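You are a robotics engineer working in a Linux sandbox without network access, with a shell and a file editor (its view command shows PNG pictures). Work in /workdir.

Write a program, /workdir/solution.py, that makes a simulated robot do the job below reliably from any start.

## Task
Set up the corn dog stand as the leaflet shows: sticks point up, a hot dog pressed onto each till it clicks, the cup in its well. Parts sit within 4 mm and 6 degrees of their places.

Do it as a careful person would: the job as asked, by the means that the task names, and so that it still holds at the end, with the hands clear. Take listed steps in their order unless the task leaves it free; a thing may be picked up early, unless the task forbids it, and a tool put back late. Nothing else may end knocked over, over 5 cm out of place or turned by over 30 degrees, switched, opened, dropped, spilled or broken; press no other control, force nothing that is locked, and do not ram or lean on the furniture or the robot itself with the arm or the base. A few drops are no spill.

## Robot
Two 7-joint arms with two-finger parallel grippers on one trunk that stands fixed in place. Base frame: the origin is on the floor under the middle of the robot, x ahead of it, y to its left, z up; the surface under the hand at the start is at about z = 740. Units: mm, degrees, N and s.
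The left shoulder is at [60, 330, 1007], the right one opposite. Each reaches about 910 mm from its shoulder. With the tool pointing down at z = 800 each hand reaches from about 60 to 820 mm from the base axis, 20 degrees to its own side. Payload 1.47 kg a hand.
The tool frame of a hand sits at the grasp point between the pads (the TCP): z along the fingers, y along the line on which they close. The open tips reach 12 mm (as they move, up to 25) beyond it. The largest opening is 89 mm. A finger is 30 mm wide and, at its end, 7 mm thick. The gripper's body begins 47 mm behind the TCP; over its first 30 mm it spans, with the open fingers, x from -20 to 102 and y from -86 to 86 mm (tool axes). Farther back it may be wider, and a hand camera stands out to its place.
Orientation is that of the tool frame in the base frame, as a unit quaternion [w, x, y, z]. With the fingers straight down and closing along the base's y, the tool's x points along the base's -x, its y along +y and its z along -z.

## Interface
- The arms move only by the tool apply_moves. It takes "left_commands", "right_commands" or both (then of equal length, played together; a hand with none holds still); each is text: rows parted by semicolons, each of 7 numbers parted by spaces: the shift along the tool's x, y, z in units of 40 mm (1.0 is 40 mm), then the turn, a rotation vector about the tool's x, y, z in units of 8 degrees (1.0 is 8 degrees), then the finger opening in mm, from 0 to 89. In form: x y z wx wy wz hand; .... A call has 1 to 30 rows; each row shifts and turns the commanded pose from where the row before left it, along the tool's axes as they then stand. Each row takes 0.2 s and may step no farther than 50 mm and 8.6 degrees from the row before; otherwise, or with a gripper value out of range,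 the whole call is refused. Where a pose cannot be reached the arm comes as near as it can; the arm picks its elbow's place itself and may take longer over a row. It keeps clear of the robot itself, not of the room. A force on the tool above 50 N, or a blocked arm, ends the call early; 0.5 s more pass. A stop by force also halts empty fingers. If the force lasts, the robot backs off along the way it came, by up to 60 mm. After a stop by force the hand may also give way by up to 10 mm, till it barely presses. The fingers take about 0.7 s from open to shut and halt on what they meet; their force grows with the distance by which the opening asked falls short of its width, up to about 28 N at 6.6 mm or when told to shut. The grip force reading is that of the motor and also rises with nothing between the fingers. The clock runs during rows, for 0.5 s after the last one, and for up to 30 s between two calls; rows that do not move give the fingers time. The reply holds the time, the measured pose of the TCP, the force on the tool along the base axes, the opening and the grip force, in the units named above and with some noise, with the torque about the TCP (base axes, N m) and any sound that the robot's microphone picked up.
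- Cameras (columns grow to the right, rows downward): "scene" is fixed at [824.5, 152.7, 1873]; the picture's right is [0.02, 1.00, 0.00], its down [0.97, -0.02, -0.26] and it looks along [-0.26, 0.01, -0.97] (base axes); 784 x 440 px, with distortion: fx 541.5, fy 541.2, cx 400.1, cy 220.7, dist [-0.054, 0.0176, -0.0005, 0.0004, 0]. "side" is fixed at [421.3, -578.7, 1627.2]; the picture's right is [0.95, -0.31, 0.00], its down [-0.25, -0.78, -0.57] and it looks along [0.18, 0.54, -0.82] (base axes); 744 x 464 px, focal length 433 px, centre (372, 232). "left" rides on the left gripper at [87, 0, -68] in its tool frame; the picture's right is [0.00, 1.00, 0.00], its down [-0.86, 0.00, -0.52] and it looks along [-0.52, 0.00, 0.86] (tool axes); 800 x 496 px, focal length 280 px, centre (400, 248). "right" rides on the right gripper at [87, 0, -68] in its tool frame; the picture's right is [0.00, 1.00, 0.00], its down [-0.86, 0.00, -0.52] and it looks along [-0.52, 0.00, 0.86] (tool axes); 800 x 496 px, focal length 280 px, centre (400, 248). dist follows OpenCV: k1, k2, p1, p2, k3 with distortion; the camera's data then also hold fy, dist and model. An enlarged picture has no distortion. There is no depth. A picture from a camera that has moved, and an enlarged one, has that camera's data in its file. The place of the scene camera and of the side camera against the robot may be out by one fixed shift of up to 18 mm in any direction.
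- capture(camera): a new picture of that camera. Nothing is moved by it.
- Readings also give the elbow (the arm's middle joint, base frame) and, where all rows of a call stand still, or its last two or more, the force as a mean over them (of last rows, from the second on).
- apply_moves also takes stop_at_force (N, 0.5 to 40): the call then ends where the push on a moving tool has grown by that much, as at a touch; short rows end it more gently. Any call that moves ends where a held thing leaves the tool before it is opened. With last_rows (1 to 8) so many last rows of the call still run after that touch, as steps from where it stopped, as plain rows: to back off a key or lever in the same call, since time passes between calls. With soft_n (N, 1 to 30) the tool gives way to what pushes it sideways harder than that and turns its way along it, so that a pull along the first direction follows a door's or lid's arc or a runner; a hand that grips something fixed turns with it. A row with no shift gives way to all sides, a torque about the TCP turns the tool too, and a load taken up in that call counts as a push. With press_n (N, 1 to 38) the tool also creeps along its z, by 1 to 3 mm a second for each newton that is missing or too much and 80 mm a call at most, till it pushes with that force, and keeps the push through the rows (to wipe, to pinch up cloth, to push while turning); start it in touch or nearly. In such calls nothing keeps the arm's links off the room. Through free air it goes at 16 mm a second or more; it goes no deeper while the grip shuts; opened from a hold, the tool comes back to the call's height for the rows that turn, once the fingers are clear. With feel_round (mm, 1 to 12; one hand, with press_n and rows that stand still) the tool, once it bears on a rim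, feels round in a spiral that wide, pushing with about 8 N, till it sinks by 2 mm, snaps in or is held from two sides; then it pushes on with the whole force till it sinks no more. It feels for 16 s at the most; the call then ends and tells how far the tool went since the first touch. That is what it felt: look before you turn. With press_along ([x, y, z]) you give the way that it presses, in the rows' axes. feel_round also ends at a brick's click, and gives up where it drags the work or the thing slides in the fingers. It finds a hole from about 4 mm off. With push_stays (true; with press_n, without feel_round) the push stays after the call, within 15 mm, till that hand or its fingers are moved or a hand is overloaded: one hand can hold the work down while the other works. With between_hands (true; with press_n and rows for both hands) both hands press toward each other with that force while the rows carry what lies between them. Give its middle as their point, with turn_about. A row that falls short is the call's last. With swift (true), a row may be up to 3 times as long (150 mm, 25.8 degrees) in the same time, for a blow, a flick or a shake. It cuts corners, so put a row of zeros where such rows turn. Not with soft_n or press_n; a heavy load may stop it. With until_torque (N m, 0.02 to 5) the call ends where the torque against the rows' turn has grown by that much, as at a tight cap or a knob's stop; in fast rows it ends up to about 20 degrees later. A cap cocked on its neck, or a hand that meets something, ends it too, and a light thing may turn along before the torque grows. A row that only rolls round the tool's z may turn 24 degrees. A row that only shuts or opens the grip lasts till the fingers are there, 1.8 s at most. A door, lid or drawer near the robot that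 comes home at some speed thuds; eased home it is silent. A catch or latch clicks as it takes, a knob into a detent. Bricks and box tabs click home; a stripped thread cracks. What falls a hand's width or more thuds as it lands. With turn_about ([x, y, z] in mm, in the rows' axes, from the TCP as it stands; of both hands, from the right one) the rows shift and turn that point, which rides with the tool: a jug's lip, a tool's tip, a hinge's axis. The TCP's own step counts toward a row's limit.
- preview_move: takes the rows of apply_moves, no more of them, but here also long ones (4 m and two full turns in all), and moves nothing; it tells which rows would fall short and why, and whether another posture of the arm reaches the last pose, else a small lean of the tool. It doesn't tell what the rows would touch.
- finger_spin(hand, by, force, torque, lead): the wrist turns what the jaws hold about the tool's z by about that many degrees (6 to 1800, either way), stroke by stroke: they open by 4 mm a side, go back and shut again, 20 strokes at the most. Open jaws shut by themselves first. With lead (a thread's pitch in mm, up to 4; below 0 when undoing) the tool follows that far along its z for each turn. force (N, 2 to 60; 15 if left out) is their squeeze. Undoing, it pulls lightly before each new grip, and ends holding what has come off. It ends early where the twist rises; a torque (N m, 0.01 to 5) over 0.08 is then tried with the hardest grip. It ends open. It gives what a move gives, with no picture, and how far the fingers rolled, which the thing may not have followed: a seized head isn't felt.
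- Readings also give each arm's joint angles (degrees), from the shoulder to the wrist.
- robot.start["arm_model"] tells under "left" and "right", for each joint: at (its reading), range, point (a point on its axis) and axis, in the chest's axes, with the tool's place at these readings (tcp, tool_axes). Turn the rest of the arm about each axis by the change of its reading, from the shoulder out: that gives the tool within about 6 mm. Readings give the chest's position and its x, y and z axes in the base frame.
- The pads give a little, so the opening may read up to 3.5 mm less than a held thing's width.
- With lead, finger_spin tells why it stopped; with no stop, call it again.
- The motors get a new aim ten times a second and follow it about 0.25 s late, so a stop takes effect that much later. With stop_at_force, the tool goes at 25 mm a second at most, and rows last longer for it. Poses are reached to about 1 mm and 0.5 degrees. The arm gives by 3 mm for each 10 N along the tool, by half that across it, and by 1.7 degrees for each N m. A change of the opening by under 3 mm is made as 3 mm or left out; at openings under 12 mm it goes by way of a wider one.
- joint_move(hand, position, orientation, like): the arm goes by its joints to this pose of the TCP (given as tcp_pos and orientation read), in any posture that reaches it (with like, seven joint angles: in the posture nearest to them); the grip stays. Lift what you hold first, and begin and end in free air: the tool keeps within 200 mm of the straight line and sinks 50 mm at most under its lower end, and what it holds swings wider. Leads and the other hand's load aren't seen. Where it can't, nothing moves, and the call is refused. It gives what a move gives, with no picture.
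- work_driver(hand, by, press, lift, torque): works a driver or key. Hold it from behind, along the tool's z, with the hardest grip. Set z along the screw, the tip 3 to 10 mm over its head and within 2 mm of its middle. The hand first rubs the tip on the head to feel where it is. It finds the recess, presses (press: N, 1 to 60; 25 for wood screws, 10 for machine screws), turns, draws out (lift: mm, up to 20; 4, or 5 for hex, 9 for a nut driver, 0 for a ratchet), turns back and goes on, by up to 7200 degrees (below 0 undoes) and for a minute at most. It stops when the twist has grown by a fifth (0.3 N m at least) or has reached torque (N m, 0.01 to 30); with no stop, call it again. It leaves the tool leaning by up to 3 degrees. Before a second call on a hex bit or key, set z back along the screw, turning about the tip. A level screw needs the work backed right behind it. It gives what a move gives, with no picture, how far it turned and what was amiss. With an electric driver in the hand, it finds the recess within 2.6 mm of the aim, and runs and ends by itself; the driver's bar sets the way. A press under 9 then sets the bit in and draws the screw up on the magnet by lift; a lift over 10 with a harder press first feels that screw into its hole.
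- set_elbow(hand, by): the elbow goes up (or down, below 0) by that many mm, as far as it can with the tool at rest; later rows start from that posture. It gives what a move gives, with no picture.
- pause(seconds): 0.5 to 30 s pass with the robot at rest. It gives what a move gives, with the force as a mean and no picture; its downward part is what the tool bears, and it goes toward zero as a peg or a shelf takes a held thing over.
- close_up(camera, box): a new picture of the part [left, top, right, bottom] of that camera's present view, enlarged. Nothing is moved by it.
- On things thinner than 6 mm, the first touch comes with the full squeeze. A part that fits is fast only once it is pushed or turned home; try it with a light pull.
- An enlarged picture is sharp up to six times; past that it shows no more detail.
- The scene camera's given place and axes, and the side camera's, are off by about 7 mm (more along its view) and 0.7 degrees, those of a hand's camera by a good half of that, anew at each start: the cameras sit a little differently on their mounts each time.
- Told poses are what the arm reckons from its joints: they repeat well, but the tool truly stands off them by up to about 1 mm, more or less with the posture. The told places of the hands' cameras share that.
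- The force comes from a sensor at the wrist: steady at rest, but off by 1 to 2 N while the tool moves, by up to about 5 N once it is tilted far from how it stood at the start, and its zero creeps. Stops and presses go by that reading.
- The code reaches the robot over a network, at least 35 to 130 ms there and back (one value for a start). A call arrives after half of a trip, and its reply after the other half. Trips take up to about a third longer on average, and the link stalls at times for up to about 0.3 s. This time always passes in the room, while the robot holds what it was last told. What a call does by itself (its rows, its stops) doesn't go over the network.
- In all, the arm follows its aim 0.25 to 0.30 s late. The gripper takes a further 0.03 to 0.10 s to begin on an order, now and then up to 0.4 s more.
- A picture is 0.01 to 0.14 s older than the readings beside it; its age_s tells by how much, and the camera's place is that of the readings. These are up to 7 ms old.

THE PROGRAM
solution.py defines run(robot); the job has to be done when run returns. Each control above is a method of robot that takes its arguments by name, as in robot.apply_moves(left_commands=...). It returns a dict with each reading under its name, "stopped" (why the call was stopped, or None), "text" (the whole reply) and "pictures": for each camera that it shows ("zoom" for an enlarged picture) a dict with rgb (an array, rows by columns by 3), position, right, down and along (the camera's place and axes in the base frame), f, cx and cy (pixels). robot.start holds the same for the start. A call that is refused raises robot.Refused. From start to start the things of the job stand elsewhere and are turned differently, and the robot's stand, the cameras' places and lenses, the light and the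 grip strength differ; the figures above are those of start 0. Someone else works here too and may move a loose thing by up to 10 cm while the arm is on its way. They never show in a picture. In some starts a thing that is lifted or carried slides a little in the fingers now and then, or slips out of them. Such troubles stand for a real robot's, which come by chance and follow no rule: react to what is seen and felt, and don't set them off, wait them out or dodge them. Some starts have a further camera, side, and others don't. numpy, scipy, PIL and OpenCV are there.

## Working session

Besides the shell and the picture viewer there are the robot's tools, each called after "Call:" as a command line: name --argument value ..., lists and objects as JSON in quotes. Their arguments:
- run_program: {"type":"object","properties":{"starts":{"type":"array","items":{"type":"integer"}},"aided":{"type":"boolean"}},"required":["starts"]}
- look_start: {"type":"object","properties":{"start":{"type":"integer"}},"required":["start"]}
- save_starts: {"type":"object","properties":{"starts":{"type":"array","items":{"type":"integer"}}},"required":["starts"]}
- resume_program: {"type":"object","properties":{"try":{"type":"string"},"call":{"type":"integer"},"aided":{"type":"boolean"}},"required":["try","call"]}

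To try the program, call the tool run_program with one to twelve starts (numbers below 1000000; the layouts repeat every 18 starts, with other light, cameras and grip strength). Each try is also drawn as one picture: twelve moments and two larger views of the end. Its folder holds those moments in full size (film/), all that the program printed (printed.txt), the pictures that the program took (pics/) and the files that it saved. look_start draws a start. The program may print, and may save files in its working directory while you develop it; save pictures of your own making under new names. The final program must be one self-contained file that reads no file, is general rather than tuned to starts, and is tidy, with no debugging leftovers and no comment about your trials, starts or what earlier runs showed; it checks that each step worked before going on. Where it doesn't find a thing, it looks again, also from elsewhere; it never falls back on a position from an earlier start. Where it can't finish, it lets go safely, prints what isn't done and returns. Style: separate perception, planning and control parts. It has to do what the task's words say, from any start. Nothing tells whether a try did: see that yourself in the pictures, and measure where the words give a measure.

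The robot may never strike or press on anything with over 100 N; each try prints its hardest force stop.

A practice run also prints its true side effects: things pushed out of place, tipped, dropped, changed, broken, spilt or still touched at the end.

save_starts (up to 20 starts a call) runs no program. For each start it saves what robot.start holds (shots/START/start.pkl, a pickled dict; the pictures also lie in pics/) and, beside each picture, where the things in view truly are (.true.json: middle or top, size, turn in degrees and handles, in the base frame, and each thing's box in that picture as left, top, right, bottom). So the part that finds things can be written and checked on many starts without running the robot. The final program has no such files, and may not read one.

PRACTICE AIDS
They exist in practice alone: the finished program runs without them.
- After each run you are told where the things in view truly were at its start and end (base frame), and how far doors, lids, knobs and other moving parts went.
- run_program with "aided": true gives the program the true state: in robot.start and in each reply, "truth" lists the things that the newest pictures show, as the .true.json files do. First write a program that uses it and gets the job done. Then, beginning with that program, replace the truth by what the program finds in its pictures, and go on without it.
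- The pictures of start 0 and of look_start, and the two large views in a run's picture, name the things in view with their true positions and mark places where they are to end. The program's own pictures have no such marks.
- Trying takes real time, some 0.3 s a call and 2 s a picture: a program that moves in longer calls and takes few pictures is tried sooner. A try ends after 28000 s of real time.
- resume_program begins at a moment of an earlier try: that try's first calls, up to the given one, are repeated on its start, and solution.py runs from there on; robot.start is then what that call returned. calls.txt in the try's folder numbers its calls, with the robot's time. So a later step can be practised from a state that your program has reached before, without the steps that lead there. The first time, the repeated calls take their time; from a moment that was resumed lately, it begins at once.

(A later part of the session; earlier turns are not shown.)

```bash
cd /workdir && cat src/c_plan.py src/d_plan2.py
```

```text
# ======================================================================================
# Planning: arm model, clearance, grasps and paths
# ======================================================================================

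JOINT_MARGIN = np.radians(7.0)
TRANSIT_CLEARANCE = 14.0
ARM_STRETCH = 725.0


class ArmModel:
    """Forward and inverse kinematics of one arm, for many postures at once."""

    def __init__(self, model, chest):
        self.reference = np.radians(model["at"])
        self.low, self.high = np.radians(np.array(model["range"], float)).T
        self.points = chest.to_base(model["point"])
        self.axes = unit(np.array(model["axis"], float) @ chest.R.T)
        tool_axes = Rotation.from_matrix(np.array(model["tool_axes"], float).T).as_matrix()
        self.tool = chest @ Pose(np.array(model["tcp"], float), tool_axes)
        self.skew = np.cross(np.eye(3), self.axes[:, None, :])
        self._tabulate_postures()

    def _tabulate_postures(self):
        low = np.maximum(self.low, np.radians([-110, -40, -110, 35, -170, -90, -170]))
        high = np.minimum(self.high, np.radians([110, 95, 110, 165, 170, 150, 170]))
        postures = np.random.default_rng(0).uniform(low, high, (60000, 7))
        tcp, axes, joints, _ = self.forward(postures)
        useful = (tcp[:, 0] > 200) & (tcp[:, 2] > 650) & (axes[:, 2, 2] < 0.2) & (joints[:, 3, 2] > 1030)
        self.table = postures[useful]
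        self.table_keys = self._keys(tcp[useful], axes[useful])

    @staticmethod
    def _keys(tcp, axes):
        wrist = tcp - 240.0 * axes[:, :, 2]
        return np.hstack([wrist / 250.0, axes[:, :, 2], 0.6 * axes[:, :, 0]])

    def forward(self, postures):
        """TCP, tool axes, and a point and the direction of each joint's axis."""
        change = np.atleast_2d(postures) - self.reference
        count = len(change)
        axes, shift = np.tile(np.eye(3), (count, 1, 1)), np.zeros((count, 3))
        points, directions = np.empty((count, 7, 3)), np.empty((count, 7, 3))
        for j, skew in enumerate(self.skew):
            points[:, j] = axes @ self.points[j] + shift
            directions[:, j] = axes @ self.axes[j]
            angle = change[:, j, None, None]
            axes = axes @ (np.eye(3) + np.sin(angle) * skew + (1 - np.cos(angle)) * (skew @ skew))
            shift = points[:, j] - axes @ self.points[j]
        return axes @ self.tool.p + shift, axes @ self.tool.R, points, directions

    def pose(self, posture):
        tcp, axes, _, _ = self.forward(posture)
        return Pose(tcp[0], axes[0])

    def solve(self, tcp, axes, seeds, rounds=25, margin=JOINT_MARGIN):
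        """Postures near the seeds that reach the poses, and which of them truly do."""
        low, high = self.low + margin, self.high - margin
        postures = np.clip(np.atleast_2d(seeds), low, high)
        for remaining in range(rounds, -1, -1):
            at, now, points, directions = self.forward(postures)
            twist = Rotation.from_matrix(axes @ now.transpose(0, 2, 1)).as_rotvec()
            error = np.hstack([(tcp - at) / 250.0, twist])
            size = (error ** 2).sum(1)
            if remaining == 0 or size.max() < 1e-8:
                return postures, size < 1e-5
            jacobian = np.concatenate([np.cross(directions, at[:, None] - points) / 250.0, directions], 2)
            step = self._damped_step(jacobian, error, size)
            stuck = ((postures <= low) & (step < 0)) | ((postures >= high) & (step > 0))
            if stuck.any():
                step = self._damped_step(jacobian * ~stuck[:, :, None], error, size)
            step *= 0.5 / np.maximum(np.abs(step).max(1, keepdims=True), 0.5)
            postures = np.clip(postures + step, low, high)

    @staticmethod
    def _damped_step(jacobian, error, size):
        normal = jacobian.transpose(0, 2, 1) @ jacobian + (1e-4 + 0.05 * size)[:, None, None] * np.eye(6)
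        return (jacobian @ np.linalg.solve(normal, error[:, :, None]))[:, :, 0]

    def may_reach(self, pose):
        """A quick test: is the flange near enough to the shoulder?"""
        return np.linalg.norm(pose.p - 150.0 * pose.R[:, 2] - self.points[0]) < ARM_STRETCH

    def seeds(self, pose, count):
        distance = ((self.table_keys - self._keys(pose.p[None], pose.R[None])) ** 2).sum(1)
        return self.table[np.argpartition(distance, count)[:count]]

    def strain(self, postures):
        """How awkward postures are: near a joint's end, stretched, wrist straight or elbow low."""
        degrees = np.degrees(postures)
        room = np.degrees(np.minimum(postures - self.low, self.high - postures))
        elbow_z = self.forward(postures)[2][:, 3, 2]
        return ((np.clip(22 - room, 0, None) ** 2).sum(1) / 250
                + np.clip(52 - degrees[:, 3], 0, None) ** 2 / 150
                + np.clip(25 - np.abs(degrees[:, 5]), 0, None) ** 2 / 300
                + np.clip(1200 - elbow_z, 0, None) ** 2 / 15000
                + np.clip(-degrees[:, 1] - 20, 0, None) ** 2 / 1000)

    def link_balls(self, postures):
        """Balls that cover the arm from the shoulder to the wrist: centres and radii."""
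        _, axes, points, directions = self.forward(postures)
        shoulder, elbow, wrist = points[:, 1], points[:, 3], points[:, 5]
        forearm = directions[:, 4] * np.sign(((elbow - wrist) * directions[:, 4]).sum(1))[:, None]
        centres = [shoulder - 200 * UP, shoulder - 100 * UP, shoulder, (shoulder + points[:, 2]) / 2,
                   points[:, 2], elbow]
        centres += [wrist + distance * forearm for distance in (300, 230, 160, 90, 0)]
        centres.append(points[:, 6] - 85 * axes[:, :, 2])
        return np.stack(centres, 1), np.array([70, 70, 90, 80, 75, 85, 62, 58, 58, 72, 72, 56], float)


def finger_reach(opening):
    """How far the fingertips stand beyond the TCP; the fingers swing on links."""
    return np.sqrt(50.0 ** 2 - ((opening - 21.0) / 2) ** 2) - 25.0


def hand_balls(opening):
    """Balls that cover the gripper, in the tool frame; those of the bulky parts are generous."""
    tip, half = finger_reach(opening), opening / 2
    balls = []
    for side in (-1, 1):
        balls += [(x, side * (half + 3.5), tip - back, 3.5)
                  for x in (-11.5, -4, 4, 11.5) for back in (3.5, 10, 18, 27, 36)]
        balls += [(x, side * (half + 9.5), tip - back, 4.0) for x in (-4.5, 4.5) for back in (12, 20, 28, 36)]
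        knuckle = np.array([half + 10, tip - 49])
        corner = np.array([half + 45 - 0.11 * opening, tip - 67 - 0.17 * opening])
        balls += [(x, side * y, z, 8.5) for x in (-6, 6) for y, z in np.linspace(knuckle, corner, 5)]
    balls += [(x, y, -62, 21) for x in (-5, 11) for y in (-36, -18, 0, 18, 36)]
    balls += [(0, y, -90, 34) for y in (-27, 0, 27)]
    balls += [(0, y, z, 42) for y in (-16, 16) for z in (-120, -150)]
    balls += [(0, 0, z, 48) for z in (-185, -220)]
    balls += [(-45, y, z, 19) for y in (-6, 6) for z in (-88, -112)]
    balls += [(91, 0, -81, 27), (68, 0, -101, 13), (50, 0, -112, 13)]
    balls = np.array(balls, float)
    return balls[:, :3], balls[:, 3]


def part_balls(part):
    kind = part.kind
    inset = kind.radius * (0.3 if kind is CUP else 1.0)
    count = int(kind.length / max(kind.radius, 8.0)) + 1
    return part.at(np.linspace(inset, kind.length - inset, count)), np.full(count, kind.radius)


class Obstacles:
    """The table and what stands on it, as solids with a distance to any point."""

    def __init__(self, scene, without=()):
        self.table_z, self.doubt = scene.table_z, scene.doubt
        self.parts = [part for part in scene.parts() if not any(part is other for other in without)]
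        self.boxes = []
        if scene.block:
            self._add_box(scene.block, (0, 0, -BLOCK_SIZE[2] / 2), BLOCK_SIZE)
        for tray, pose in scene.trays.items():
            self._add_box(pose, (0, 0, tray.plate / 2), (tray.length, tray.width, tray.plate))
            for side in (-1, 1):
                self._add_box(pose, (0, side * tray.rail_offset, tray.rail_top / 2),
                              (tray.length, RAIL_WIDTH, tray.rail_top))
        if scene.leaflet:
            self._add_box(leaflet_face(scene.leaflet), (85, 0, 0), (200, LEAFLET_WIDTH + 30, LEAFLET_SLANT + 30))

    def _add_box(self, pose, centre, size):
        self.boxes.append((Pose(pose.to_base(centre), pose.R), np.array(size) / 2))

    def clearance(self, centres, radii):
        """For each set of balls (the last two axes of centres), its least gap to anything."""
        flat = centres.reshape(-1, 3)
        sizes = np.broadcast_to(radii, centres.shape[:-1]).ravel()
        gap = flat[:, 2] - self.table_z
        low = np.flatnonzero(gap - sizes < 340.0)
        gap[low] = np.minimum(gap[low], self.distances(flat[low])) - self.doubt
        return (gap - sizes).reshape(centres.shape[:-1]).min(-1)

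    def distances(self, points):
        """From each point to the nearest thing on the table."""
        nearest = np.full(len(points), np.inf)
        for pose, half in self.boxes:
            nearest = np.minimum(nearest, self._outside(np.abs(pose.to_local(points)) - half))
        for part in self.parts:
            offset = points - part.middle
            along = offset @ part.axis
            across = np.sqrt(np.maximum((offset ** 2).sum(1) - along ** 2, 0.0))
            beyond = np.column_stack([across - part.kind.radius, np.abs(along) - part.kind.length / 2])
            nearest = np.minimum(nearest, self._outside(beyond))
        return nearest

    @staticmethod
    def _outside(beyond):
        return np.sqrt((np.maximum(beyond, 0.0) ** 2).sum(1)) + np.minimum(beyond.max(1), 0.0)

    def hand_clearance(self, poses, opening, load=None):
        """The least gap of the gripper, and of the part that it holds, at each pose."""
        centres, radii = loaded_hand_balls(opening, load)
        return self.clearance(np.stack([pose.to_base(centres) for pose in poses]), radii)


def loaded_hand_balls(opening, load):
    balls = [hand_balls(opening)] + ([part_balls(load)] if load else [])
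    return np.vstack([b[0] for b in balls]), np.concatenate([b[1] for b in balls])


# In the order of preference: how far the fingers lean toward a part's foot (degrees), and how far
# from its foot they hold it.
LEANS = {STICK: (40, 32, 47, 24, 16, 9), HOT_DOG: (40, 32, 47, 24, 16, 9), CUP: (60, 70, 50, 40, 80, 30, 20, 90, 10)}
GRIP_DISTANCES = {STICK: (95, 85, 75), HOT_DOG: (72, 62, 80)}
ENGAGEMENT = {STICK: HOLE_DEPTH, HOT_DOG: STICK.length - HOLE_DEPTH - HOT_DOG_RISE, CUP: WELL_DEPTH}

VIEW_AXES = [turn(UP * yaw) @ turn([0.0, np.pi - tilt, 0.0]) @ turn(UP * roll)
             for tilt in np.radians([8, 22, 36, 50, 62, 74]) for yaw in np.radians(np.arange(0, 360, 20))
             for roll in np.radians(np.arange(0, 360, 45))]


@dataclass
class Stroke:
    """A run of straight tool moves, and the posture in which to begin it."""
    cost: float
    poses: list
    posture: np.ndarray
    load: Part = None       # the part in the tool frame


def grasp_pose(part, approach, lean, distance, depth):
    """The tool across the part, leaning so that its fingers and its camera face the part's foot.

    The part's axis crosses the tool's at that distance from the foot and that depth beyond the TCP.
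    """
    z_axis = np.cos(lean) * approach - np.sin(lean) * part.axis
    axes = axes_from(z_axis, -np.cos(lean) * part.axis - np.sin(lean) * approach)
    return Pose(part.at(distance) - depth * z_axis, axes)


def pose_for(load, goal, direction):
    """The tool pose that brings the held part to the goal, with the fingers facing that way."""
    in_tool = axes_from(load.axis, np.cross([0.0, 1.0, 0.0], load.axis))
    axes = axes_from(goal.axis, direction) @ in_tool.T
    return Pose(goal.foot - axes @ load.foot, axes)


def between(start, end, count):
    return [start.shifted(share * (end.p - start.p)) for share in np.linspace(0, 1, count)]


def shortfall(value, wanted):
    return np.clip(1.0 - np.asarray(value) / wanted, 0.0, None)


class Planner:
    """Chooses grasps, ways of setting a part in, and paths between them."""

    HOVER = 60.0            # from where a grasp is approached
    LIFT = 60.0
    BACK_OFF = 55.0

    def __init__(self, scene, models, posture_of):
        self.scene, self.models, self.posture_of = scene, models, posture_of

    # ---- postures -----------------------------------------------------------------

    def _body_clearance(self, hand, postures, obstacles, opening=40.0, load=None):
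        """The least gap of the arm to the room, and of arm and hand to the rest of the robot."""
        model, other = self.models[hand], HANDS[hand == "left"]
        links, link_radii = model.link_balls(postures)
        gap = obstacles.clearance(links[:, 3:], link_radii[3:])
        centres, radii = loaded_hand_balls(opening, load)
        bulky = (radii > 15) | (np.arange(len(radii)) % 6 == 0)
        centres, radii = centres[bulky], radii[bulky]
        tcp, axes, _, _ = model.forward(postures)
        gripper = tcp[:, None] + centres @ axes.transpose(0, 2, 1)
        their_links, their_radii = self.models[other].link_balls(self.posture_of(other))
        their_hand = self.models[other].pose(self.posture_of(other)).to_base([[0, 0, -30], [30, 0, -110]])
        theirs = np.vstack([their_links[0], their_hand])
        their_radii = np.append(their_radii, [90.0, 90.0])

        def gaps(a, a_radii, b, b_radii):
            distance = np.linalg.norm(a[:, :, None] - b[:, None], axis=3)
            return (distance - a_radii[:, None] - b_radii).min((1, 2))

        moving, moving_radii = np.hstack([links[:, 3:], gripper]), np.append(link_radii[3:], radii)
        return np.minimum.reduce([gap, gaps(moving, moving_radii, theirs[None], their_radii),
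                                  gaps(gripper, radii, links[:, :8], link_radii[:8]),
                                  gaps(links[:, 8:], link_radii[8:], links[:, :3], link_radii[:3])])

    def best_stroke(self, hand, options, obstacles, near=None, limit=24):
        """Of (cost, poses, load) options, the cheapest that the arm can follow; None if none."""
        model = self.models[hand]
        options = sorted((option for option in options if all(map(model.may_reach, option[1]))),
                         key=lambda option: option[0])
        near = self.posture_of(hand) if near is None else near
        best = None
        for first in range(0, len(options), limit):
            batch = options[first:first + limit]
            if best and best.cost <= batch[0][0] + 0.5:
                break
            seeds = np.stack([np.vstack([near, model.seeds(poses[0], 13)]) for _, poses, _ in batch])
            count = seeds.shape[1]
            postures = seeds.reshape(-1, 7)
            worst, path = np.zeros(len(postures)), []
            for step in range(len(batch[0][1])):
                tcp = np.repeat([poses[step].p for _, poses, _ in batch], count, 0)
                axes = np.repeat([poses[step].R for _, poses, _ in batch], count, 0)
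                postures, reached = model.solve(tcp, axes, postures, 10 if path else 25)
                reached &= self._body_clearance(hand, postures, obstacles) > 5.0
                if path:
                    reached &= np.abs(postures - path[-1]).max(1) < np.radians(45)
                worst = np.maximum(worst, np.where(reached, model.strain(postures), np.inf))
                path.append(postures)
            costs = (np.repeat([cost for cost, _, _ in batch], count) + worst
                     + 0.04 * ((path[0] - near) ** 2).sum(1))
            index = int(np.argmin(costs))
            if costs[index] < (best.cost if best else np.inf):
                _, poses, load = batch[index // count]
                best = Stroke(costs[index], poses, path[0][index], load)
        return best

    # ---- looking ------------------------------------------------------------------

    def viewpoint(self, hand, mount, target, distance, cost_of):
        """A stroke to where the hand's camera sees the target; cost_of rates a pose of the camera."""
        to_tool, options = mount.inverse(), []
        for stretch, axes in itertools.product((1.0, 1.25), VIEW_AXES):
            camera = Pose(target - stretch * distance * (axes[:, 2] - 0.15 * axes[:, 1]), axes)
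            tool = camera @ to_tool
            if self.models[hand].may_reach(tool):
                options.append((cost_of(camera) + 3.0 * (stretch - 1.0), [tool], None))
        options = sorted(options, key=lambda option: option[0])[:500]
        obstacles = Obstacles(self.scene)
        gaps = obstacles.hand_clearance([poses[0] for _, poses, _ in options], 89.0) if options else []
        return self.best_stroke(hand, [option for option, gap in zip(options, gaps) if gap > 35.0], obstacles)

    # ---- moving a part to its goal ------------------------------------------------

    def transfer(self, hand, part, goal):
        """The cheapest way to take the part so that it can be set down: (cost, stroke); None if none."""
        best = None
        for rank, lean in enumerate(np.radians(LEANS[part.kind])):
            if best and best[0] < 0.25 * rank + 1.0:
                break
            options = self.cup_options(part, lean) if part.kind is CUP else self.take_options(part, lean)
            take = self.best_stroke(hand, options, Obstacles(self.scene))
            down = take and self.set_down(hand, take.load, goal, [part], take.posture)
            if down and (not best or 0.25 * rank + take.cost + down.cost < best[0]):
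                best = (0.25 * rank + take.cost + down.cost, take)
        return best

    def set_down(self, hand, load, goal, without=(), near=None):
        """A stroke [above, down, away] that brings the held part to its goal.

        With no goal it brings it to a free place from which it is easily taken again.
        """
        obstacles = Obstacles(self.scene, without)
        if goal:
            options = self.seat_options(load, goal, obstacles)
        elif load.kind is CUP:
            options = [(cost + extra, poses, load) for extra, spot in self.free_spots(obstacles)
                       for cost, poses, _ in self.seat_options(load, Part(CUP, spot, UP), obstacles)]
        else:
            options = self.notch_options(load, obstacles)
        return self.best_stroke(hand, options, obstacles, near)

    def regrip(self, hand, part, goal):
        """A stroke [away, seated] by which the hand gets hold of a mounted hot dog again."""
        obstacles, options = Obstacles(self.scene, without=[part]), []
        for rank, lean in enumerate(np.radians(LEANS[HOT_DOG][:4])):
            load = goal.moved(grasp_pose(goal, heading(0.0), lean, GRIP_DISTANCES[HOT_DOG][0], 14.0).inverse())
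            options += [(cost + 0.25 * rank, [away, seated], load)
                        for cost, (_, seated, away), _ in self.seat_options(load, goal, obstacles)]
        return self.best_stroke(hand, options, obstacles)

    def take_options(self, part, lean):
        """Ways to take a lying part at this lean: (cost, [hover, grasp, lifted], load)."""
        obstacles, kind = Obstacles(self.scene, without=[part]), part.kind
        down = unit(part.axis * part.axis[2] - UP)
        side = np.cross(part.axis, down)
        tip = finger_reach(kind.opening)
        overlaps = np.array([13.5, 12.0, 10.5, 9.0, 7.5, 6.0, 4.5, 3.0, 1.8])
        corner = 15.0 * np.sin(lean) - 3.5 * (np.sin(lean) + np.cos(lean) - 1)
        depths = tip - (overlaps - corner) / np.cos(lean)
        options = []
        for roll in np.radians([0, -8, 8, -16, 16, -24, 24, -32, 32, -40, 40]):
            approach = np.cos(roll) * down + np.sin(roll) * side
            for preference, distance in enumerate(GRIP_DISTANCES[kind]):
                poses = [grasp_pose(part, approach, lean, distance, depth) for depth in depths]
                gaps = obstacles.hand_clearance(poses, kind.opening)
                fitting = np.flatnonzero((gaps >= np.minimum(2.4, 0.35 * overlaps)) & (depths < tip + 1))
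                if not len(fitting):
                    continue
                grasp, overlap = poses[fitting[0]], overlaps[fitting[0]]
                hover, lifted = grasp.shifted(-self.HOVER * approach), grasp.shifted(self.LIFT * UP)
                way_in = obstacles.hand_clearance(between(grasp, hover, 6), kind.opening)
                way_out = obstacles.hand_clearance(between(grasp, lifted, 6), 2 * kind.radius)
                if min(way_in.min(), way_out.min()) < min(way_in[0], 2.0) - 0.1:
                    continue
                room = min(way_in[3:].min(), way_out[3:].min())
                cost = (0.15 * preference + 3.0 * roll ** 2 + 5.0 * shortfall(overlap, 13.0) ** 2
                        + 3.0 * shortfall(room, 16.0))
                options.append((float(cost), [hover, grasp, lifted], part.moved(grasp.inverse())))
        return options

    def cup_options(self, cup, lean):
        """Ways to take the standing cup near its rim."""
        obstacles, options = Obstacles(self.scene, without=[cup]), []
        for yaw in np.radians(np.arange(0, 360, 15)):
            grasp = grasp_pose(cup, heading(yaw), lean, CUP.length - 20.0, 2.0)
            hover, lifted = grasp.shifted(self.HOVER * UP), grasp.shifted(self.LIFT * UP)
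            room = obstacles.hand_clearance(between(grasp, hover, 3), 89.0).min()
            if room > 4.0:
                cost = 3.0 * float(shortfall(room, 25.0))
                options.append((cost, [hover, grasp, lifted], cup.moved(grasp.inverse())))
        return options

    def seat_options(self, load, goal, obstacles):
        """Ways to lower the held part onto its goal: (cost, [above, seated, away], load)."""
        kind, options = load.kind, []
        for yaw in np.radians(np.arange(0, 360, 10)):
            direction = self.scene.block.R @ heading(yaw)
            seated = pose_for(load, goal, direction)
            above = seated.shifted((ENGAGEMENT[kind] + 20.0) * UP)
            out = UP if kind is CUP else unit(0.35 * UP - direction)
            away = seated.shifted(self.BACK_OFF * out)
            room = min(obstacles.hand_clearance(between(seated, above, 4), 2 * kind.radius).min(),
                       obstacles.hand_clearance(between(seated, away, 4), kind.opening).min())
            if room > 1.5:
                hidden_by_row = kind is HOT_DOG and abs(np.sin(yaw)) < 0.3
                cost = 5.0 * shortfall(room, 7.0) ** 2 + 1.5 * shortfall(room, 22.0) + 0.7 * hidden_by_row
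                options.append((float(cost), [above, seated, away], load))
        return options

    def free_spots(self, obstacles):
        """Places for the cup between the other things, near the robot's middle: (cost, place)."""
        scene = self.scene
        corners = [box_solid(pose, [tray.length, tray.width, 0.0]) for tray, pose in scene.trays.items()]
        corners += [box_solid(scene.block, BLOCK_SIZE), box_solid(scene.leaflet, [0.0, LEAFLET_WIDTH, 0.0])]
        surely_table = cv2.convexHull(np.vstack(corners)[:, :2].astype(np.float32))
        spots = []
        for spot in at_height(TABLE_GRID[::10, ::10].reshape(-1, 2), scene.table_z):
            if cv2.pointPolygonTest(surely_table, tuple(spot[:2]), True) > CUP.radius + 5.0:
                room = obstacles.distances(spot + np.outer([5.0, 70.0, 130.0], UP)).min()
                if room > CUP.radius + 20.0:
                    cost = np.linalg.norm(spot[:2] - [520.0, 0.0]) / 150 + 2.0 * shortfall(room, 110.0)
                    spots.append((float(cost), spot))
        return sorted(spots, key=lambda spot: spot[0])[:4]

    def notch_options(self, load, obstacles):
        """Ways to lay the held rod into a free notch of its tray."""
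        kind, tray = load.kind, TRAY_OF[load.kind]
        pose, options = self.scene.trays[tray], []
        for offset, way in itertools.product(NOTCH_OFFSETS, (1, -1)):
            middle, axis = pose.to_base([offset, 0.0, tray.part_height]), way * pose.R[:, 1]
            goal = Part(kind, middle - axis * kind.length / 2, axis)
            if any(np.linalg.norm(other.at(np.linspace(0, other.kind.length, 16))[:, None] - part_balls(goal)[0],
                                  axis=2).min() < 25.0 for other in obstacles.parts):
                continue
            for drop in (0.0, 3.0, 6.0, 10.0, 15.0):
                down = pose_for(load, goal, -UP).shifted(drop * UP)
                above = down.shifted(self.LIFT * UP)
                if obstacles.hand_clearance(between(down, above, 6), kind.opening).min() > 0.5:
                    options.append((drop / 4, [above, down, above], load))
                    break
        return options

    # ---- paths --------------------------------------------------------------------

    def path(self, hand, goal, opening, load=None):
        """Postures through which the arm gets to the goal posture in the clear; None if none."""
        model, start = self.models[hand], self.posture_of(hand)
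        obstacles = Obstacles(self.scene)
        nodes = [start, goal, *self._detours(model, start), *self._detours(model, goal)]
        nodes += self._detours(model, (start + goal) / 2)
        nodes = np.array(nodes)
        room = np.minimum(self._gaps(hand, nodes, obstacles, opening, load), TRANSIT_CLEARANCE + 4)
        usable = [i for i in range(len(nodes)) if i < 2 or room[i] > TRANSIT_CLEARANCE]
        lengths = np.linalg.norm(nodes[:, None] - nodes, axis=2) + 0.4
        routes = [[0, 1]] + [[0, i, 1] for i in usable[2:]]
        routes += [[0, i, j, 1] for i in usable[2:] for j in usable[2:] if i != j]
        routes.sort(key=lambda route: sum(lengths[i, j] for i, j in zip(route, route[1:])))
        verdicts = {}
        for route in routes:
            legs = list(zip(route, route[1:]))
            if not all(verdicts.get(leg, True) for leg in legs):
                continue
            for i, j in legs:
                if (i, j) not in verdicts:
                    verdicts[i, j] = self._leg_is_clear(hand, nodes[i], nodes[j], room[i], room[j],
                                                        obstacles, opening, load)
                if not verdicts[i, j]:
                    break
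            else:
                return [step for i, j in legs for step in self._short_legs(model, nodes[i], nodes[j], load)]
        return None

    @staticmethod
    def _detours(model, posture):
        """Postures that hold the tool higher, or drawn back, from where this one holds it."""
        pose = model.pose(posture)
        back, home = -pose.R[:, 2], unit((model.points[0] - pose.p) * [1, 1, 0])
        shifts = np.array([60 * UP, 130 * UP, 210 * UP, 300 * UP, 80 * back, 80 * back + 110 * UP,
                           120 * home + 120 * UP, 200 * home + 240 * UP])
        found, reached = model.solve(pose.p + shifts, pose.R, np.tile(posture, (len(shifts), 1)))
        return list(found[reached])

    def _gaps(self, hand, postures, obstacles, opening, load):
        tcp, axes, _, _ = self.models[hand].forward(postures)
        poses = [Pose(p, R) for p, R in zip(tcp, axes)]
        return np.minimum(obstacles.hand_clearance(poses, opening, load),
                          self._body_clearance(hand, postures, obstacles, opening, load))

    def _leg_is_clear(self, hand, start, end, start_room, end_room, obstacles, opening, load):
        count = int(np.abs(end - start).sum() / np.radians(2.5)) + 4
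        postures = np.linspace(start, end, count)
        tcp = self.models[hand].forward(postures)[0]
        from_start = np.linalg.norm(tcp - tcp[0], axis=1)
        from_end = np.linalg.norm(tcp - tcp[-1], axis=1)
        wanted = np.minimum.reduce([TRANSIT_CLEARANCE + 0.1 * np.minimum(from_start, from_end).clip(0, 150),
                                    start_room - 2 + 0.1 * from_start, end_room - 2 + 0.1 * from_end])
        return all((self._gaps(hand, postures[part], obstacles, opening, load) >= wanted[part]).all()
                   for part in (slice(None, None, 6), slice(None)))

    def _short_legs(self, model, start, end, load):
        """Split a leg until the tool keeps near the direct way, as a joint move asks."""
        tcp, axes, _, _ = model.forward(np.linspace(start, end, 21))
        bulge = np.linalg.norm(tcp - np.linspace(tcp[0], tcp[-1], 21), axis=1).max()
        sag = min(tcp[0, 2], tcp[-1, 2]) - tcp[:, 2].min()
        turns = Rotation.from_matrix(axes[0].T @ axes)
        direct = Rotation.from_rotvec(np.linspace(np.zeros(3), turns[-1].as_rotvec(), 21))
        wobble = (direct.inv() * turns).magnitude().max()
        if bulge < 140.0 and sag < 30.0 and (load is None or wobble < np.radians(4.5)):
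            return [end]
        middle = (start + end) / 2
        return self._short_legs(model, start, middle, load) + self._short_legs(model, middle, end, load)
```

```bash
cd /workdir && cat src/e_control.py src/f_job.py
```

```text
# ======================================================================================
# Control: the arms and the cameras
# ======================================================================================

class Setback(Exception):
    """A step didn't work; the job looks at the table again and tries anew."""


class Arms:
    """Moves the hands and keeps their latest readings."""

    ROW_TURN = np.radians(5.0)

    def __init__(self, robot):
        self.robot, self.readings = robot, dict(robot.start)
        chest = Pose(np.array(robot.start["chest position"], float), np.array(robot.start["chest axes"], float).T)
        self.models = {hand: ArmModel(robot.start["arm_model"][hand], chest) for hand in HANDS}
        self.opening = {hand: 89.0 for hand in HANDS}
        self.aim = {hand: self.pose(hand) for hand in HANDS}     # under load a hand stands off its aim

    def note(self, reply):
        self.readings.update(reply)
        return reply

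    def pose(self, hand):
        w, x, y, z = self.readings[f"{hand}_orientation"]
        return Pose(np.array(self.readings[f"{hand}_tcp_pos"], float), Rotation.from_quat([x, y, z, w]).as_matrix())

    def posture(self, hand):
        return np.radians(self.readings[f"{hand}_joint angles"])

    def width(self, hand):
        return self.readings[f"{hand}_width"]

    def lift_force(self, hand):
        """The upward force on the tool at rest."""
        reply = self._rows(hand, np.zeros((3, 6)))
        return reply.get(f"{hand}_mean force", reply[f"{hand}_force"])[2]

    def _rows(self, hand, steps, **options):
        rows = np.column_stack([steps[:, :3] / 40.0, np.degrees(steps[:, 3:]) / 8.0,
                                np.full(len(steps), self.opening[hand])])
        commands = ";".join(" ".join(f"{value:.5f}" for value in row) for row in rows)
        return self.note(self.robot.apply_moves(**{f"{hand}_commands": commands}, **options))

    def fingers(self, hand, opening):
        if opening != self.opening[hand]:
            self.opening[hand] = opening
            self._rows(hand, np.zeros((2, 6)))

    def move(self, hand, goal, step=12.0, stop_at=None, loaded=False):
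        """Go straight to the goal, or till the push has grown by stop_at; gives the robot's reply."""
        start = self.aim[hand] if loaded else self.pose(hand)
        shift, twist = goal.p - start.p, Rotation.from_matrix(start.R.T @ goal.R).as_rotvec()
        count = int(np.clip(np.ceil(max(np.linalg.norm(shift) / step, np.linalg.norm(twist) / self.ROW_TURN)), 1, 30))
        steps = np.array([[*(shift @ start.R @ turn(twist * row / count)), *twist] for row in range(count)]) / count
        reply = self._rows(hand, steps, **({"stop_at_force": stop_at} if stop_at else {}))
        self.aim[hand] = goal
        if reply["stopped"]:
            share = (self.pose(hand).p - start.p) @ shift / max(shift @ shift, 1e-6)
            self.aim[hand] = Pose(start.p + share * shift, start.R @ turn(twist * np.clip(share, 0.0, 1.0)))
        return reply

    def swing(self, hand, posture, pose=None, splits=3):
        """Go by the joints to the posture; a move that is refused is made in two halves."""
        pose = pose or self.models[hand].pose(posture)
        x, y, z, w = Rotation.from_matrix(pose.R).as_quat().tolist()
        try:
            reply = self.note(self.robot.joint_move(hand=hand, position=pose.p.tolist(), orientation=[w, x, y, z],
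                                                    like=np.degrees(posture).tolist()))
        except self.robot.Refused as refusal:
            if not splits:
                raise Setback(f"the {hand} arm can't go that way ({refusal})") from refusal
            self.swing(hand, (self.posture(hand) + posture) / 2, None, splits - 1)
            self.swing(hand, posture, pose, splits - 1)
            return
        self.aim[hand] = self.pose(hand)
        if reply["stopped"]:
            raise Setback(f"the {hand} arm was stopped on its way ({reply['stopped']})")


class Cameras:
    """Takes pictures, with the robot's own parts left out of them."""

    def __init__(self, robot, arms):
        self.robot, self.arms = robot, arms
        pictures = robot.start["pictures"]
        self.fixed = {name: told_pose(pictures[name]) for name in ("scene", "side") if name in pictures}
        self.mounts = {hand: arms.pose(hand).inverse() @ told_pose(pictures[hand]) for hand in HANDS}
        self.calibrated = set()

    def look(self, camera):
        picture = self.arms.note(self.robot.capture(camera=camera))["pictures"][camera]
        pose = self.fixed.get(camera) or self.arms.pose(camera) @ self.mounts[camera]
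        solids = []
        for hand in HANDS:
            centres, radii = hand_balls(self.arms.width(hand))
            margin = 0.5 if camera == hand and hand in self.calibrated else 5.0
            solids += list(ball_solids(self.arms.pose(hand).to_base(centres), radii + margin))
            if camera != hand:
                links, radii = self.arms.models[hand].link_balls(self.arms.posture(hand))
                solids += list(ball_solids(links[0], radii))
        return View(picture, pose).without(*solids)


# ======================================================================================
# The job
# ======================================================================================

PARKED = np.radians([-42.4, -14.7, -3.1, 115.0, -0.8, 79.5, 134.9])    # either arm, out at its own side
HAND_FOR = {STICK: "left", HOT_DOG: "right", CUP: "right"}
TRIES = 6


class Unfinished(Exception):
    """The job can't be brought to its end."""


def other_hand(hand):
    return HANDS[hand == "left"]


def looking(direction, weight=6.0):
    """A cost for a camera that doesn't look this way."""
    return lambda camera: weight * angle_between(camera.R[:, 2], direction) ** 2


def oblique(direction, tilt):
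    """The way down, tilted by so many degrees toward this level direction."""
    return np.sin(np.radians(tilt)) * unit(level(direction)) - np.cos(np.radians(tilt)) * UP


class Workplace:
    """The robot at its table: gets about, and finds out where things are."""

    def __init__(self, robot):
        self.arms = Arms(robot)
        self.cameras = Cameras(robot, self.arms)
        self.scene = Scene(doubt=150.0)
        self.planner = Planner(self.scene, self.arms.models, self.arms.posture)
        self.loads = {}            # hand -> the part in it, in its tool frame
        self.examined = set()      # kinds whose loose parts have been measured from close by

    # ---- getting about ------------------------------------------------------------

    def travel(self, hand, posture, pose=None):
        def path_to(goal):
            return self.planner.path(hand, goal, self.arms.width(hand), self.loads.get(hand))

        path = path_to(posture)
        if path is None:
            for step in path_to(PARKED) or []:
                self.arms.swing(hand, step)
            path = path_to(posture)
        if path is None:
            raise Setback(f"the {hand} arm finds no clear way")
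        for step in path[:-1]:
            self.arms.swing(hand, step)
        self.arms.swing(hand, path[-1], pose)

    def park(self, *hands):
        for hand in hands:
            parked = self.arms.models[hand].pose(PARKED)
            if np.linalg.norm(self.arms.pose(hand).p - parked.p) > 15.0:
                self.travel(hand, PARKED)

    def look_at(self, hand, target, distance, cost_of):
        """A view of the target by the camera of this empty hand."""
        self.arms.fingers(hand, 89.0)
        stroke = self.planner.viewpoint(hand, self.cameras.mounts[hand], target, distance, cost_of)
        if stroke is None:
            raise Setback(f"the {hand} hand has nowhere to look from")
        self.travel(hand, stroke.posture, stroke.poses[0])
        return self.cameras.look(hand)

    def unobstructed(self, view, target, but=()):
        """The view without the parts that stand between its camera and the target."""
        parts = self.scene.parts() + [load.moved(self.arms.pose(hand)) for hand, load in self.loads.items()]
        reach = np.linalg.norm(level(target - view.pose.p)) + 200.0 * (target[2] <= self.scene.block.p[2])
        return view.without(*(part_solid(part, 1.0) for part in parts if not any(part is other for other in but)
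                              and part.head[2] > target[2] - 60.0
                              and np.linalg.norm(level(part.middle - view.pose.p)) < reach + 5.0))

    # ---- the whole table ----------------------------------------------------------

    def overviews(self):
        """Views of the table: by the fixed cameras, then by each empty hand from several places."""
        self.park(*HANDS)
        yield from map(self.cameras.look, self.cameras.fixed)
        for hand, side in zip(HANDS, (1.0, -1.0)):
            if hand not in self.loads:
                for x, y in ((600.0, 100.0), (520.0, 380.0), (780.0, 300.0)):
                    target = np.array([x, side * y, self.scene.table_z])
                    yield self.look_at(hand, target, 420.0, looking(-UP, 3.0))
                self.park(hand)

    def survey(self):
        """Find the leaflet, the block and the trays, and note what has been moved."""
        scene, missing = self.scene, {"leaflet", "block", STICK_REST, RIBBED_BOARD}
        for view in self.overviews():
            if "leaflet" in missing and (leaflet := find_leaflet(view, scene.table_z)):
                scene.leaflet = leaflet
                missing.remove("leaflet")
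            if scene.leaflet:
                view = view.without(leaflet_solid(scene.leaflet, 5.0))
            if "block" in missing and (block := find_block(view, scene.table_z)):
                scene.move_block(settled(scene.block, block))
                missing.remove("block")
            for tray in missing & {STICK_REST, RIBBED_BOARD}:
                if pose := find_tray(view, tray, scene.table_z):
                    scene.move_tray(tray, settled(scene.trays.get(tray), pose))
                    missing.remove(tray)
            if not scene.cup_is_in() and not any(load.kind is CUP for load in self.loads.values()):
                self.spot_cup(view)
            if not missing:
                return
        raise Unfinished("not all of the leaflet, the block and the two trays can be found")

    def likely_cups(self, view):
        scene = self.scene
        return [cup for score, cup in find_cups(view, scene.table_z, 5)
                if score > 0.4 and not (scene.block and scene.on_block(cup.foot)) and not scene.tray_under(cup.foot)]

    def spot_cup(self, view):
        cups, known = self.likely_cups(view), self.scene.cup
        if cups and not (known and any(known.distance_to(cup) < 15.0 for cup in cups)):
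            self.scene.cup = cups[0]
            self.examined.discard(CUP)

    def get_bearings(self):
        """Survey the table, calibrate the cameras on the block, and measure the parts from close by."""
        self.survey()
        self.scene.doubt = min(self.scene.doubt, 35.0)
        for hand, kinds in (("right", (HOT_DOG, CUP)), ("left", (STICK,))):
            self.park(other_hand(hand))
            if hand not in self.cameras.calibrated:
                self.calibrate(hand)
            for kind in kinds:
                self.examine(kind)
        self.park(*HANDS)
        for name in self.cameras.fixed:
            view = self.cameras.look(name)
            if block := find_block(view, self.scene.table_z):
                self.cameras.fixed[name] = calibrate_fixed_camera(view, block, self.scene)
        self.survey()
        self.scene.doubt = 0.0

    def calibrate(self, hand):
        """Find how the camera truly sits on the hand, and the block with it."""
        scene, views = self.scene, []

        def sameness(camera):
            alike = sum(np.exp(-(turn_between(camera.R, view.pose.R) / 1.1) ** 2) for view in views)
            return 4.0 * alike + 4.0 * (1.0 + camera.R[2, 2])

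        for _ in range(4):
            views.append(self.look_at(hand, scene.block.p, 260.0, sameness))
        block = find_block(views[0], scene.table_z) or scene.block
        correction, found, support = calibrate_mount(views, block, range(6), 10.0)
        if abs(found.p[2] - block.p[2]) < 4.0:      # the table's height as known is better than as measured
            correction, found, support = calibrate_mount(views, block, range(6), 0.02)
        if support < 0.65:
            raise Setback("the block isn't seen alike from all sides")
        scene.table_z = found.p[2] - BLOCK_SIZE[2]
        scene.move_block(found)
        self.cameras.mounts[hand] = self.cameras.mounts[hand] @ correction
        self.cameras.calibrated.add(hand)

    # ---- the loose parts ----------------------------------------------------------

    def examine(self, kind):
        """Measure the loose parts of this kind from close by, unless that is done already."""
        if kind not in self.examined:
            self.examine_cup() if kind is CUP else self.examine_rods(kind)
            self.examined.add(kind)

    def nearest_hand(self, place, kind):
        hand = HAND_FOR[kind]
        far_over = place[1] * (1.0 if hand == "left" else -1.0) < -120.0
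        return other_hand(hand) if far_over and other_hand(hand) in self.cameras.calibrated else hand

    def examine_cup(self):
        def guesses():
            if self.scene.cup:
                yield self.scene.cup
            for view in self.overviews():
                yield from self.likely_cups(view.without(leaflet_solid(self.scene.leaflet, -15.0)))

        for guess in guesses():
            hand = self.nearest_hand(guess.foot, CUP)
            self.park(other_hand(hand))
            view = self.look_at(hand, guess.head, 200.0, looking(-UP, 3.0))
            near = [cup for _, cup in find_cups(view, self.scene.table_z) if cup.distance_to(guess) < 50.0]
            if cup := measure_cup([view], (near or [guess])[0], 10.0):
                self.scene.cup = cup
                return
        raise Unfinished("the cup can't be found standing on the table")

    def examine_rods(self, kind):
        scene, tray = self.scene, TRAY_OF[kind]
        wanted = len(HOLE_OFFSETS) - len(scene.sticks if kind is STICK else scene.hot_dogs)
        found = self.rods_near(kind, scene.trays[tray].p, scene.trays[tray].R[:, 1], tray)
        views = self.overviews()
        while len(found) < wanted and (view := next(views, None)):
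            for _, guess in self.likely_rods(view, kind, 0.25):
                if len(found) < wanted and not any(same_rod(guess, rod) for rod in found):
                    more = self.rods_near(kind, guess.middle, guess.axis)
                    found += [rod for rod in more if not any(same_rod(rod, known) for known in found)]
        scene.loose = [part for part in scene.loose if part.kind is not kind] + found
        if wanted and not found:
            raise Unfinished(f"no further {kind.name} can be found")

    def likely_rods(self, view, kind, least):
        """What looks like a lying rod in this view, each put at the height at which it would rest."""
        scene, rods = self.scene, []
        standing = [*scene.sticks.values(), *scene.hot_dogs.values()]
        view = view.without(leaflet_solid(scene.leaflet, 10.0), *(part_solid(part, 4.0) for part in standing))
        for score, rod in find_rods(view, kind, scene.table_z, scene.table_z + 18.0):
            on_white = kind is STICK and scene.tray_under(rod.middle) is RIBBED_BOARD
            if score > least and not on_white:
                ray = rod.middle - view.pose.p
                rise = scene.resting_height(kind, rod.middle) - rod.middle[2]
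                rods.append((score, Part(kind, rod.foot + ray * rise / ray[2], rod.axis)))
        return rods

    def rods_near(self, kind, place, axis, tray=None):
        """The rods round this place, from a view from above and one toward their ends."""
        scene, hand = self.scene, self.nearest_hand(place, kind)
        self.park(other_hand(hand))
        ends = [oblique(turn(UP * skew) @ axis * way, 50) for way in (1, -1) for skew in (-0.35, 0.35)]
        views = [self.look_at(hand, place, 240.0, looking(-UP)),
                 self.look_at(hand, place, 240.0, lambda camera: min(looking(way, 20.0)(camera) for way in ends))]
        if tray:
            rough = find_tray(views[0].without(leaflet_solid(scene.leaflet, 10.0)), tray, scene.table_z)
            pose, support = measure_tray(views, tray, rough or scene.trays[tray])
            if support < 0.5:
                raise Setback(f"the tray for each {kind.name} isn't where it was")
            scene.move_tray(tray, pose)
        rods = []
        for _, guess in self.likely_rods(views[0], kind, 0.3):
            rod = measure_lying(views, guess, False) or measure_lying(views, guess, True)
            if rod and not any(same_rod(rod, known) for known in rods):
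                rod = with_foot_first(views, rod)
                rods.append(measure_lying(views, rod, False) or rod)
        return rods

    def measure_block(self, view):
        """Put the block where this close view shows it."""
        scene = self.scene
        free = [number for number in range(len(HOLE_OFFSETS)) if number not in scene.sticks]
        block, support = measure_block([self.unobstructed(view, scene.block.p)], scene.block, free,
                                       [3.0, 3.0, 0.02, 0.015], (8, 4, 2, 2))
        if support < 0.5:
            raise Setback("the block isn't where it was")
        scene.move_block(block)


def settled(known, seen):
    """The known pose of an oblong thing, unless a rough look shows it elsewhere."""
    if known is None:
        return seen
    if seen.R[:, 0] @ known.R[:, 0] < 0:
        seen = slid(seen, [0.0, 0.0, 0.0, np.pi])
    return known if np.linalg.norm(seen.p - known.p) < 7.0 and turn_between(seen.R, known.R) < 0.06 else seen


def same_rod(rod, other):
    offset = rod.middle - other.middle
    return (np.linalg.norm(np.cross(offset, other.axis)) < 14.0 and np.linalg.norm(offset) < 60.0
            and abs(rod.axis @ other.axis) > 0.97)
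```

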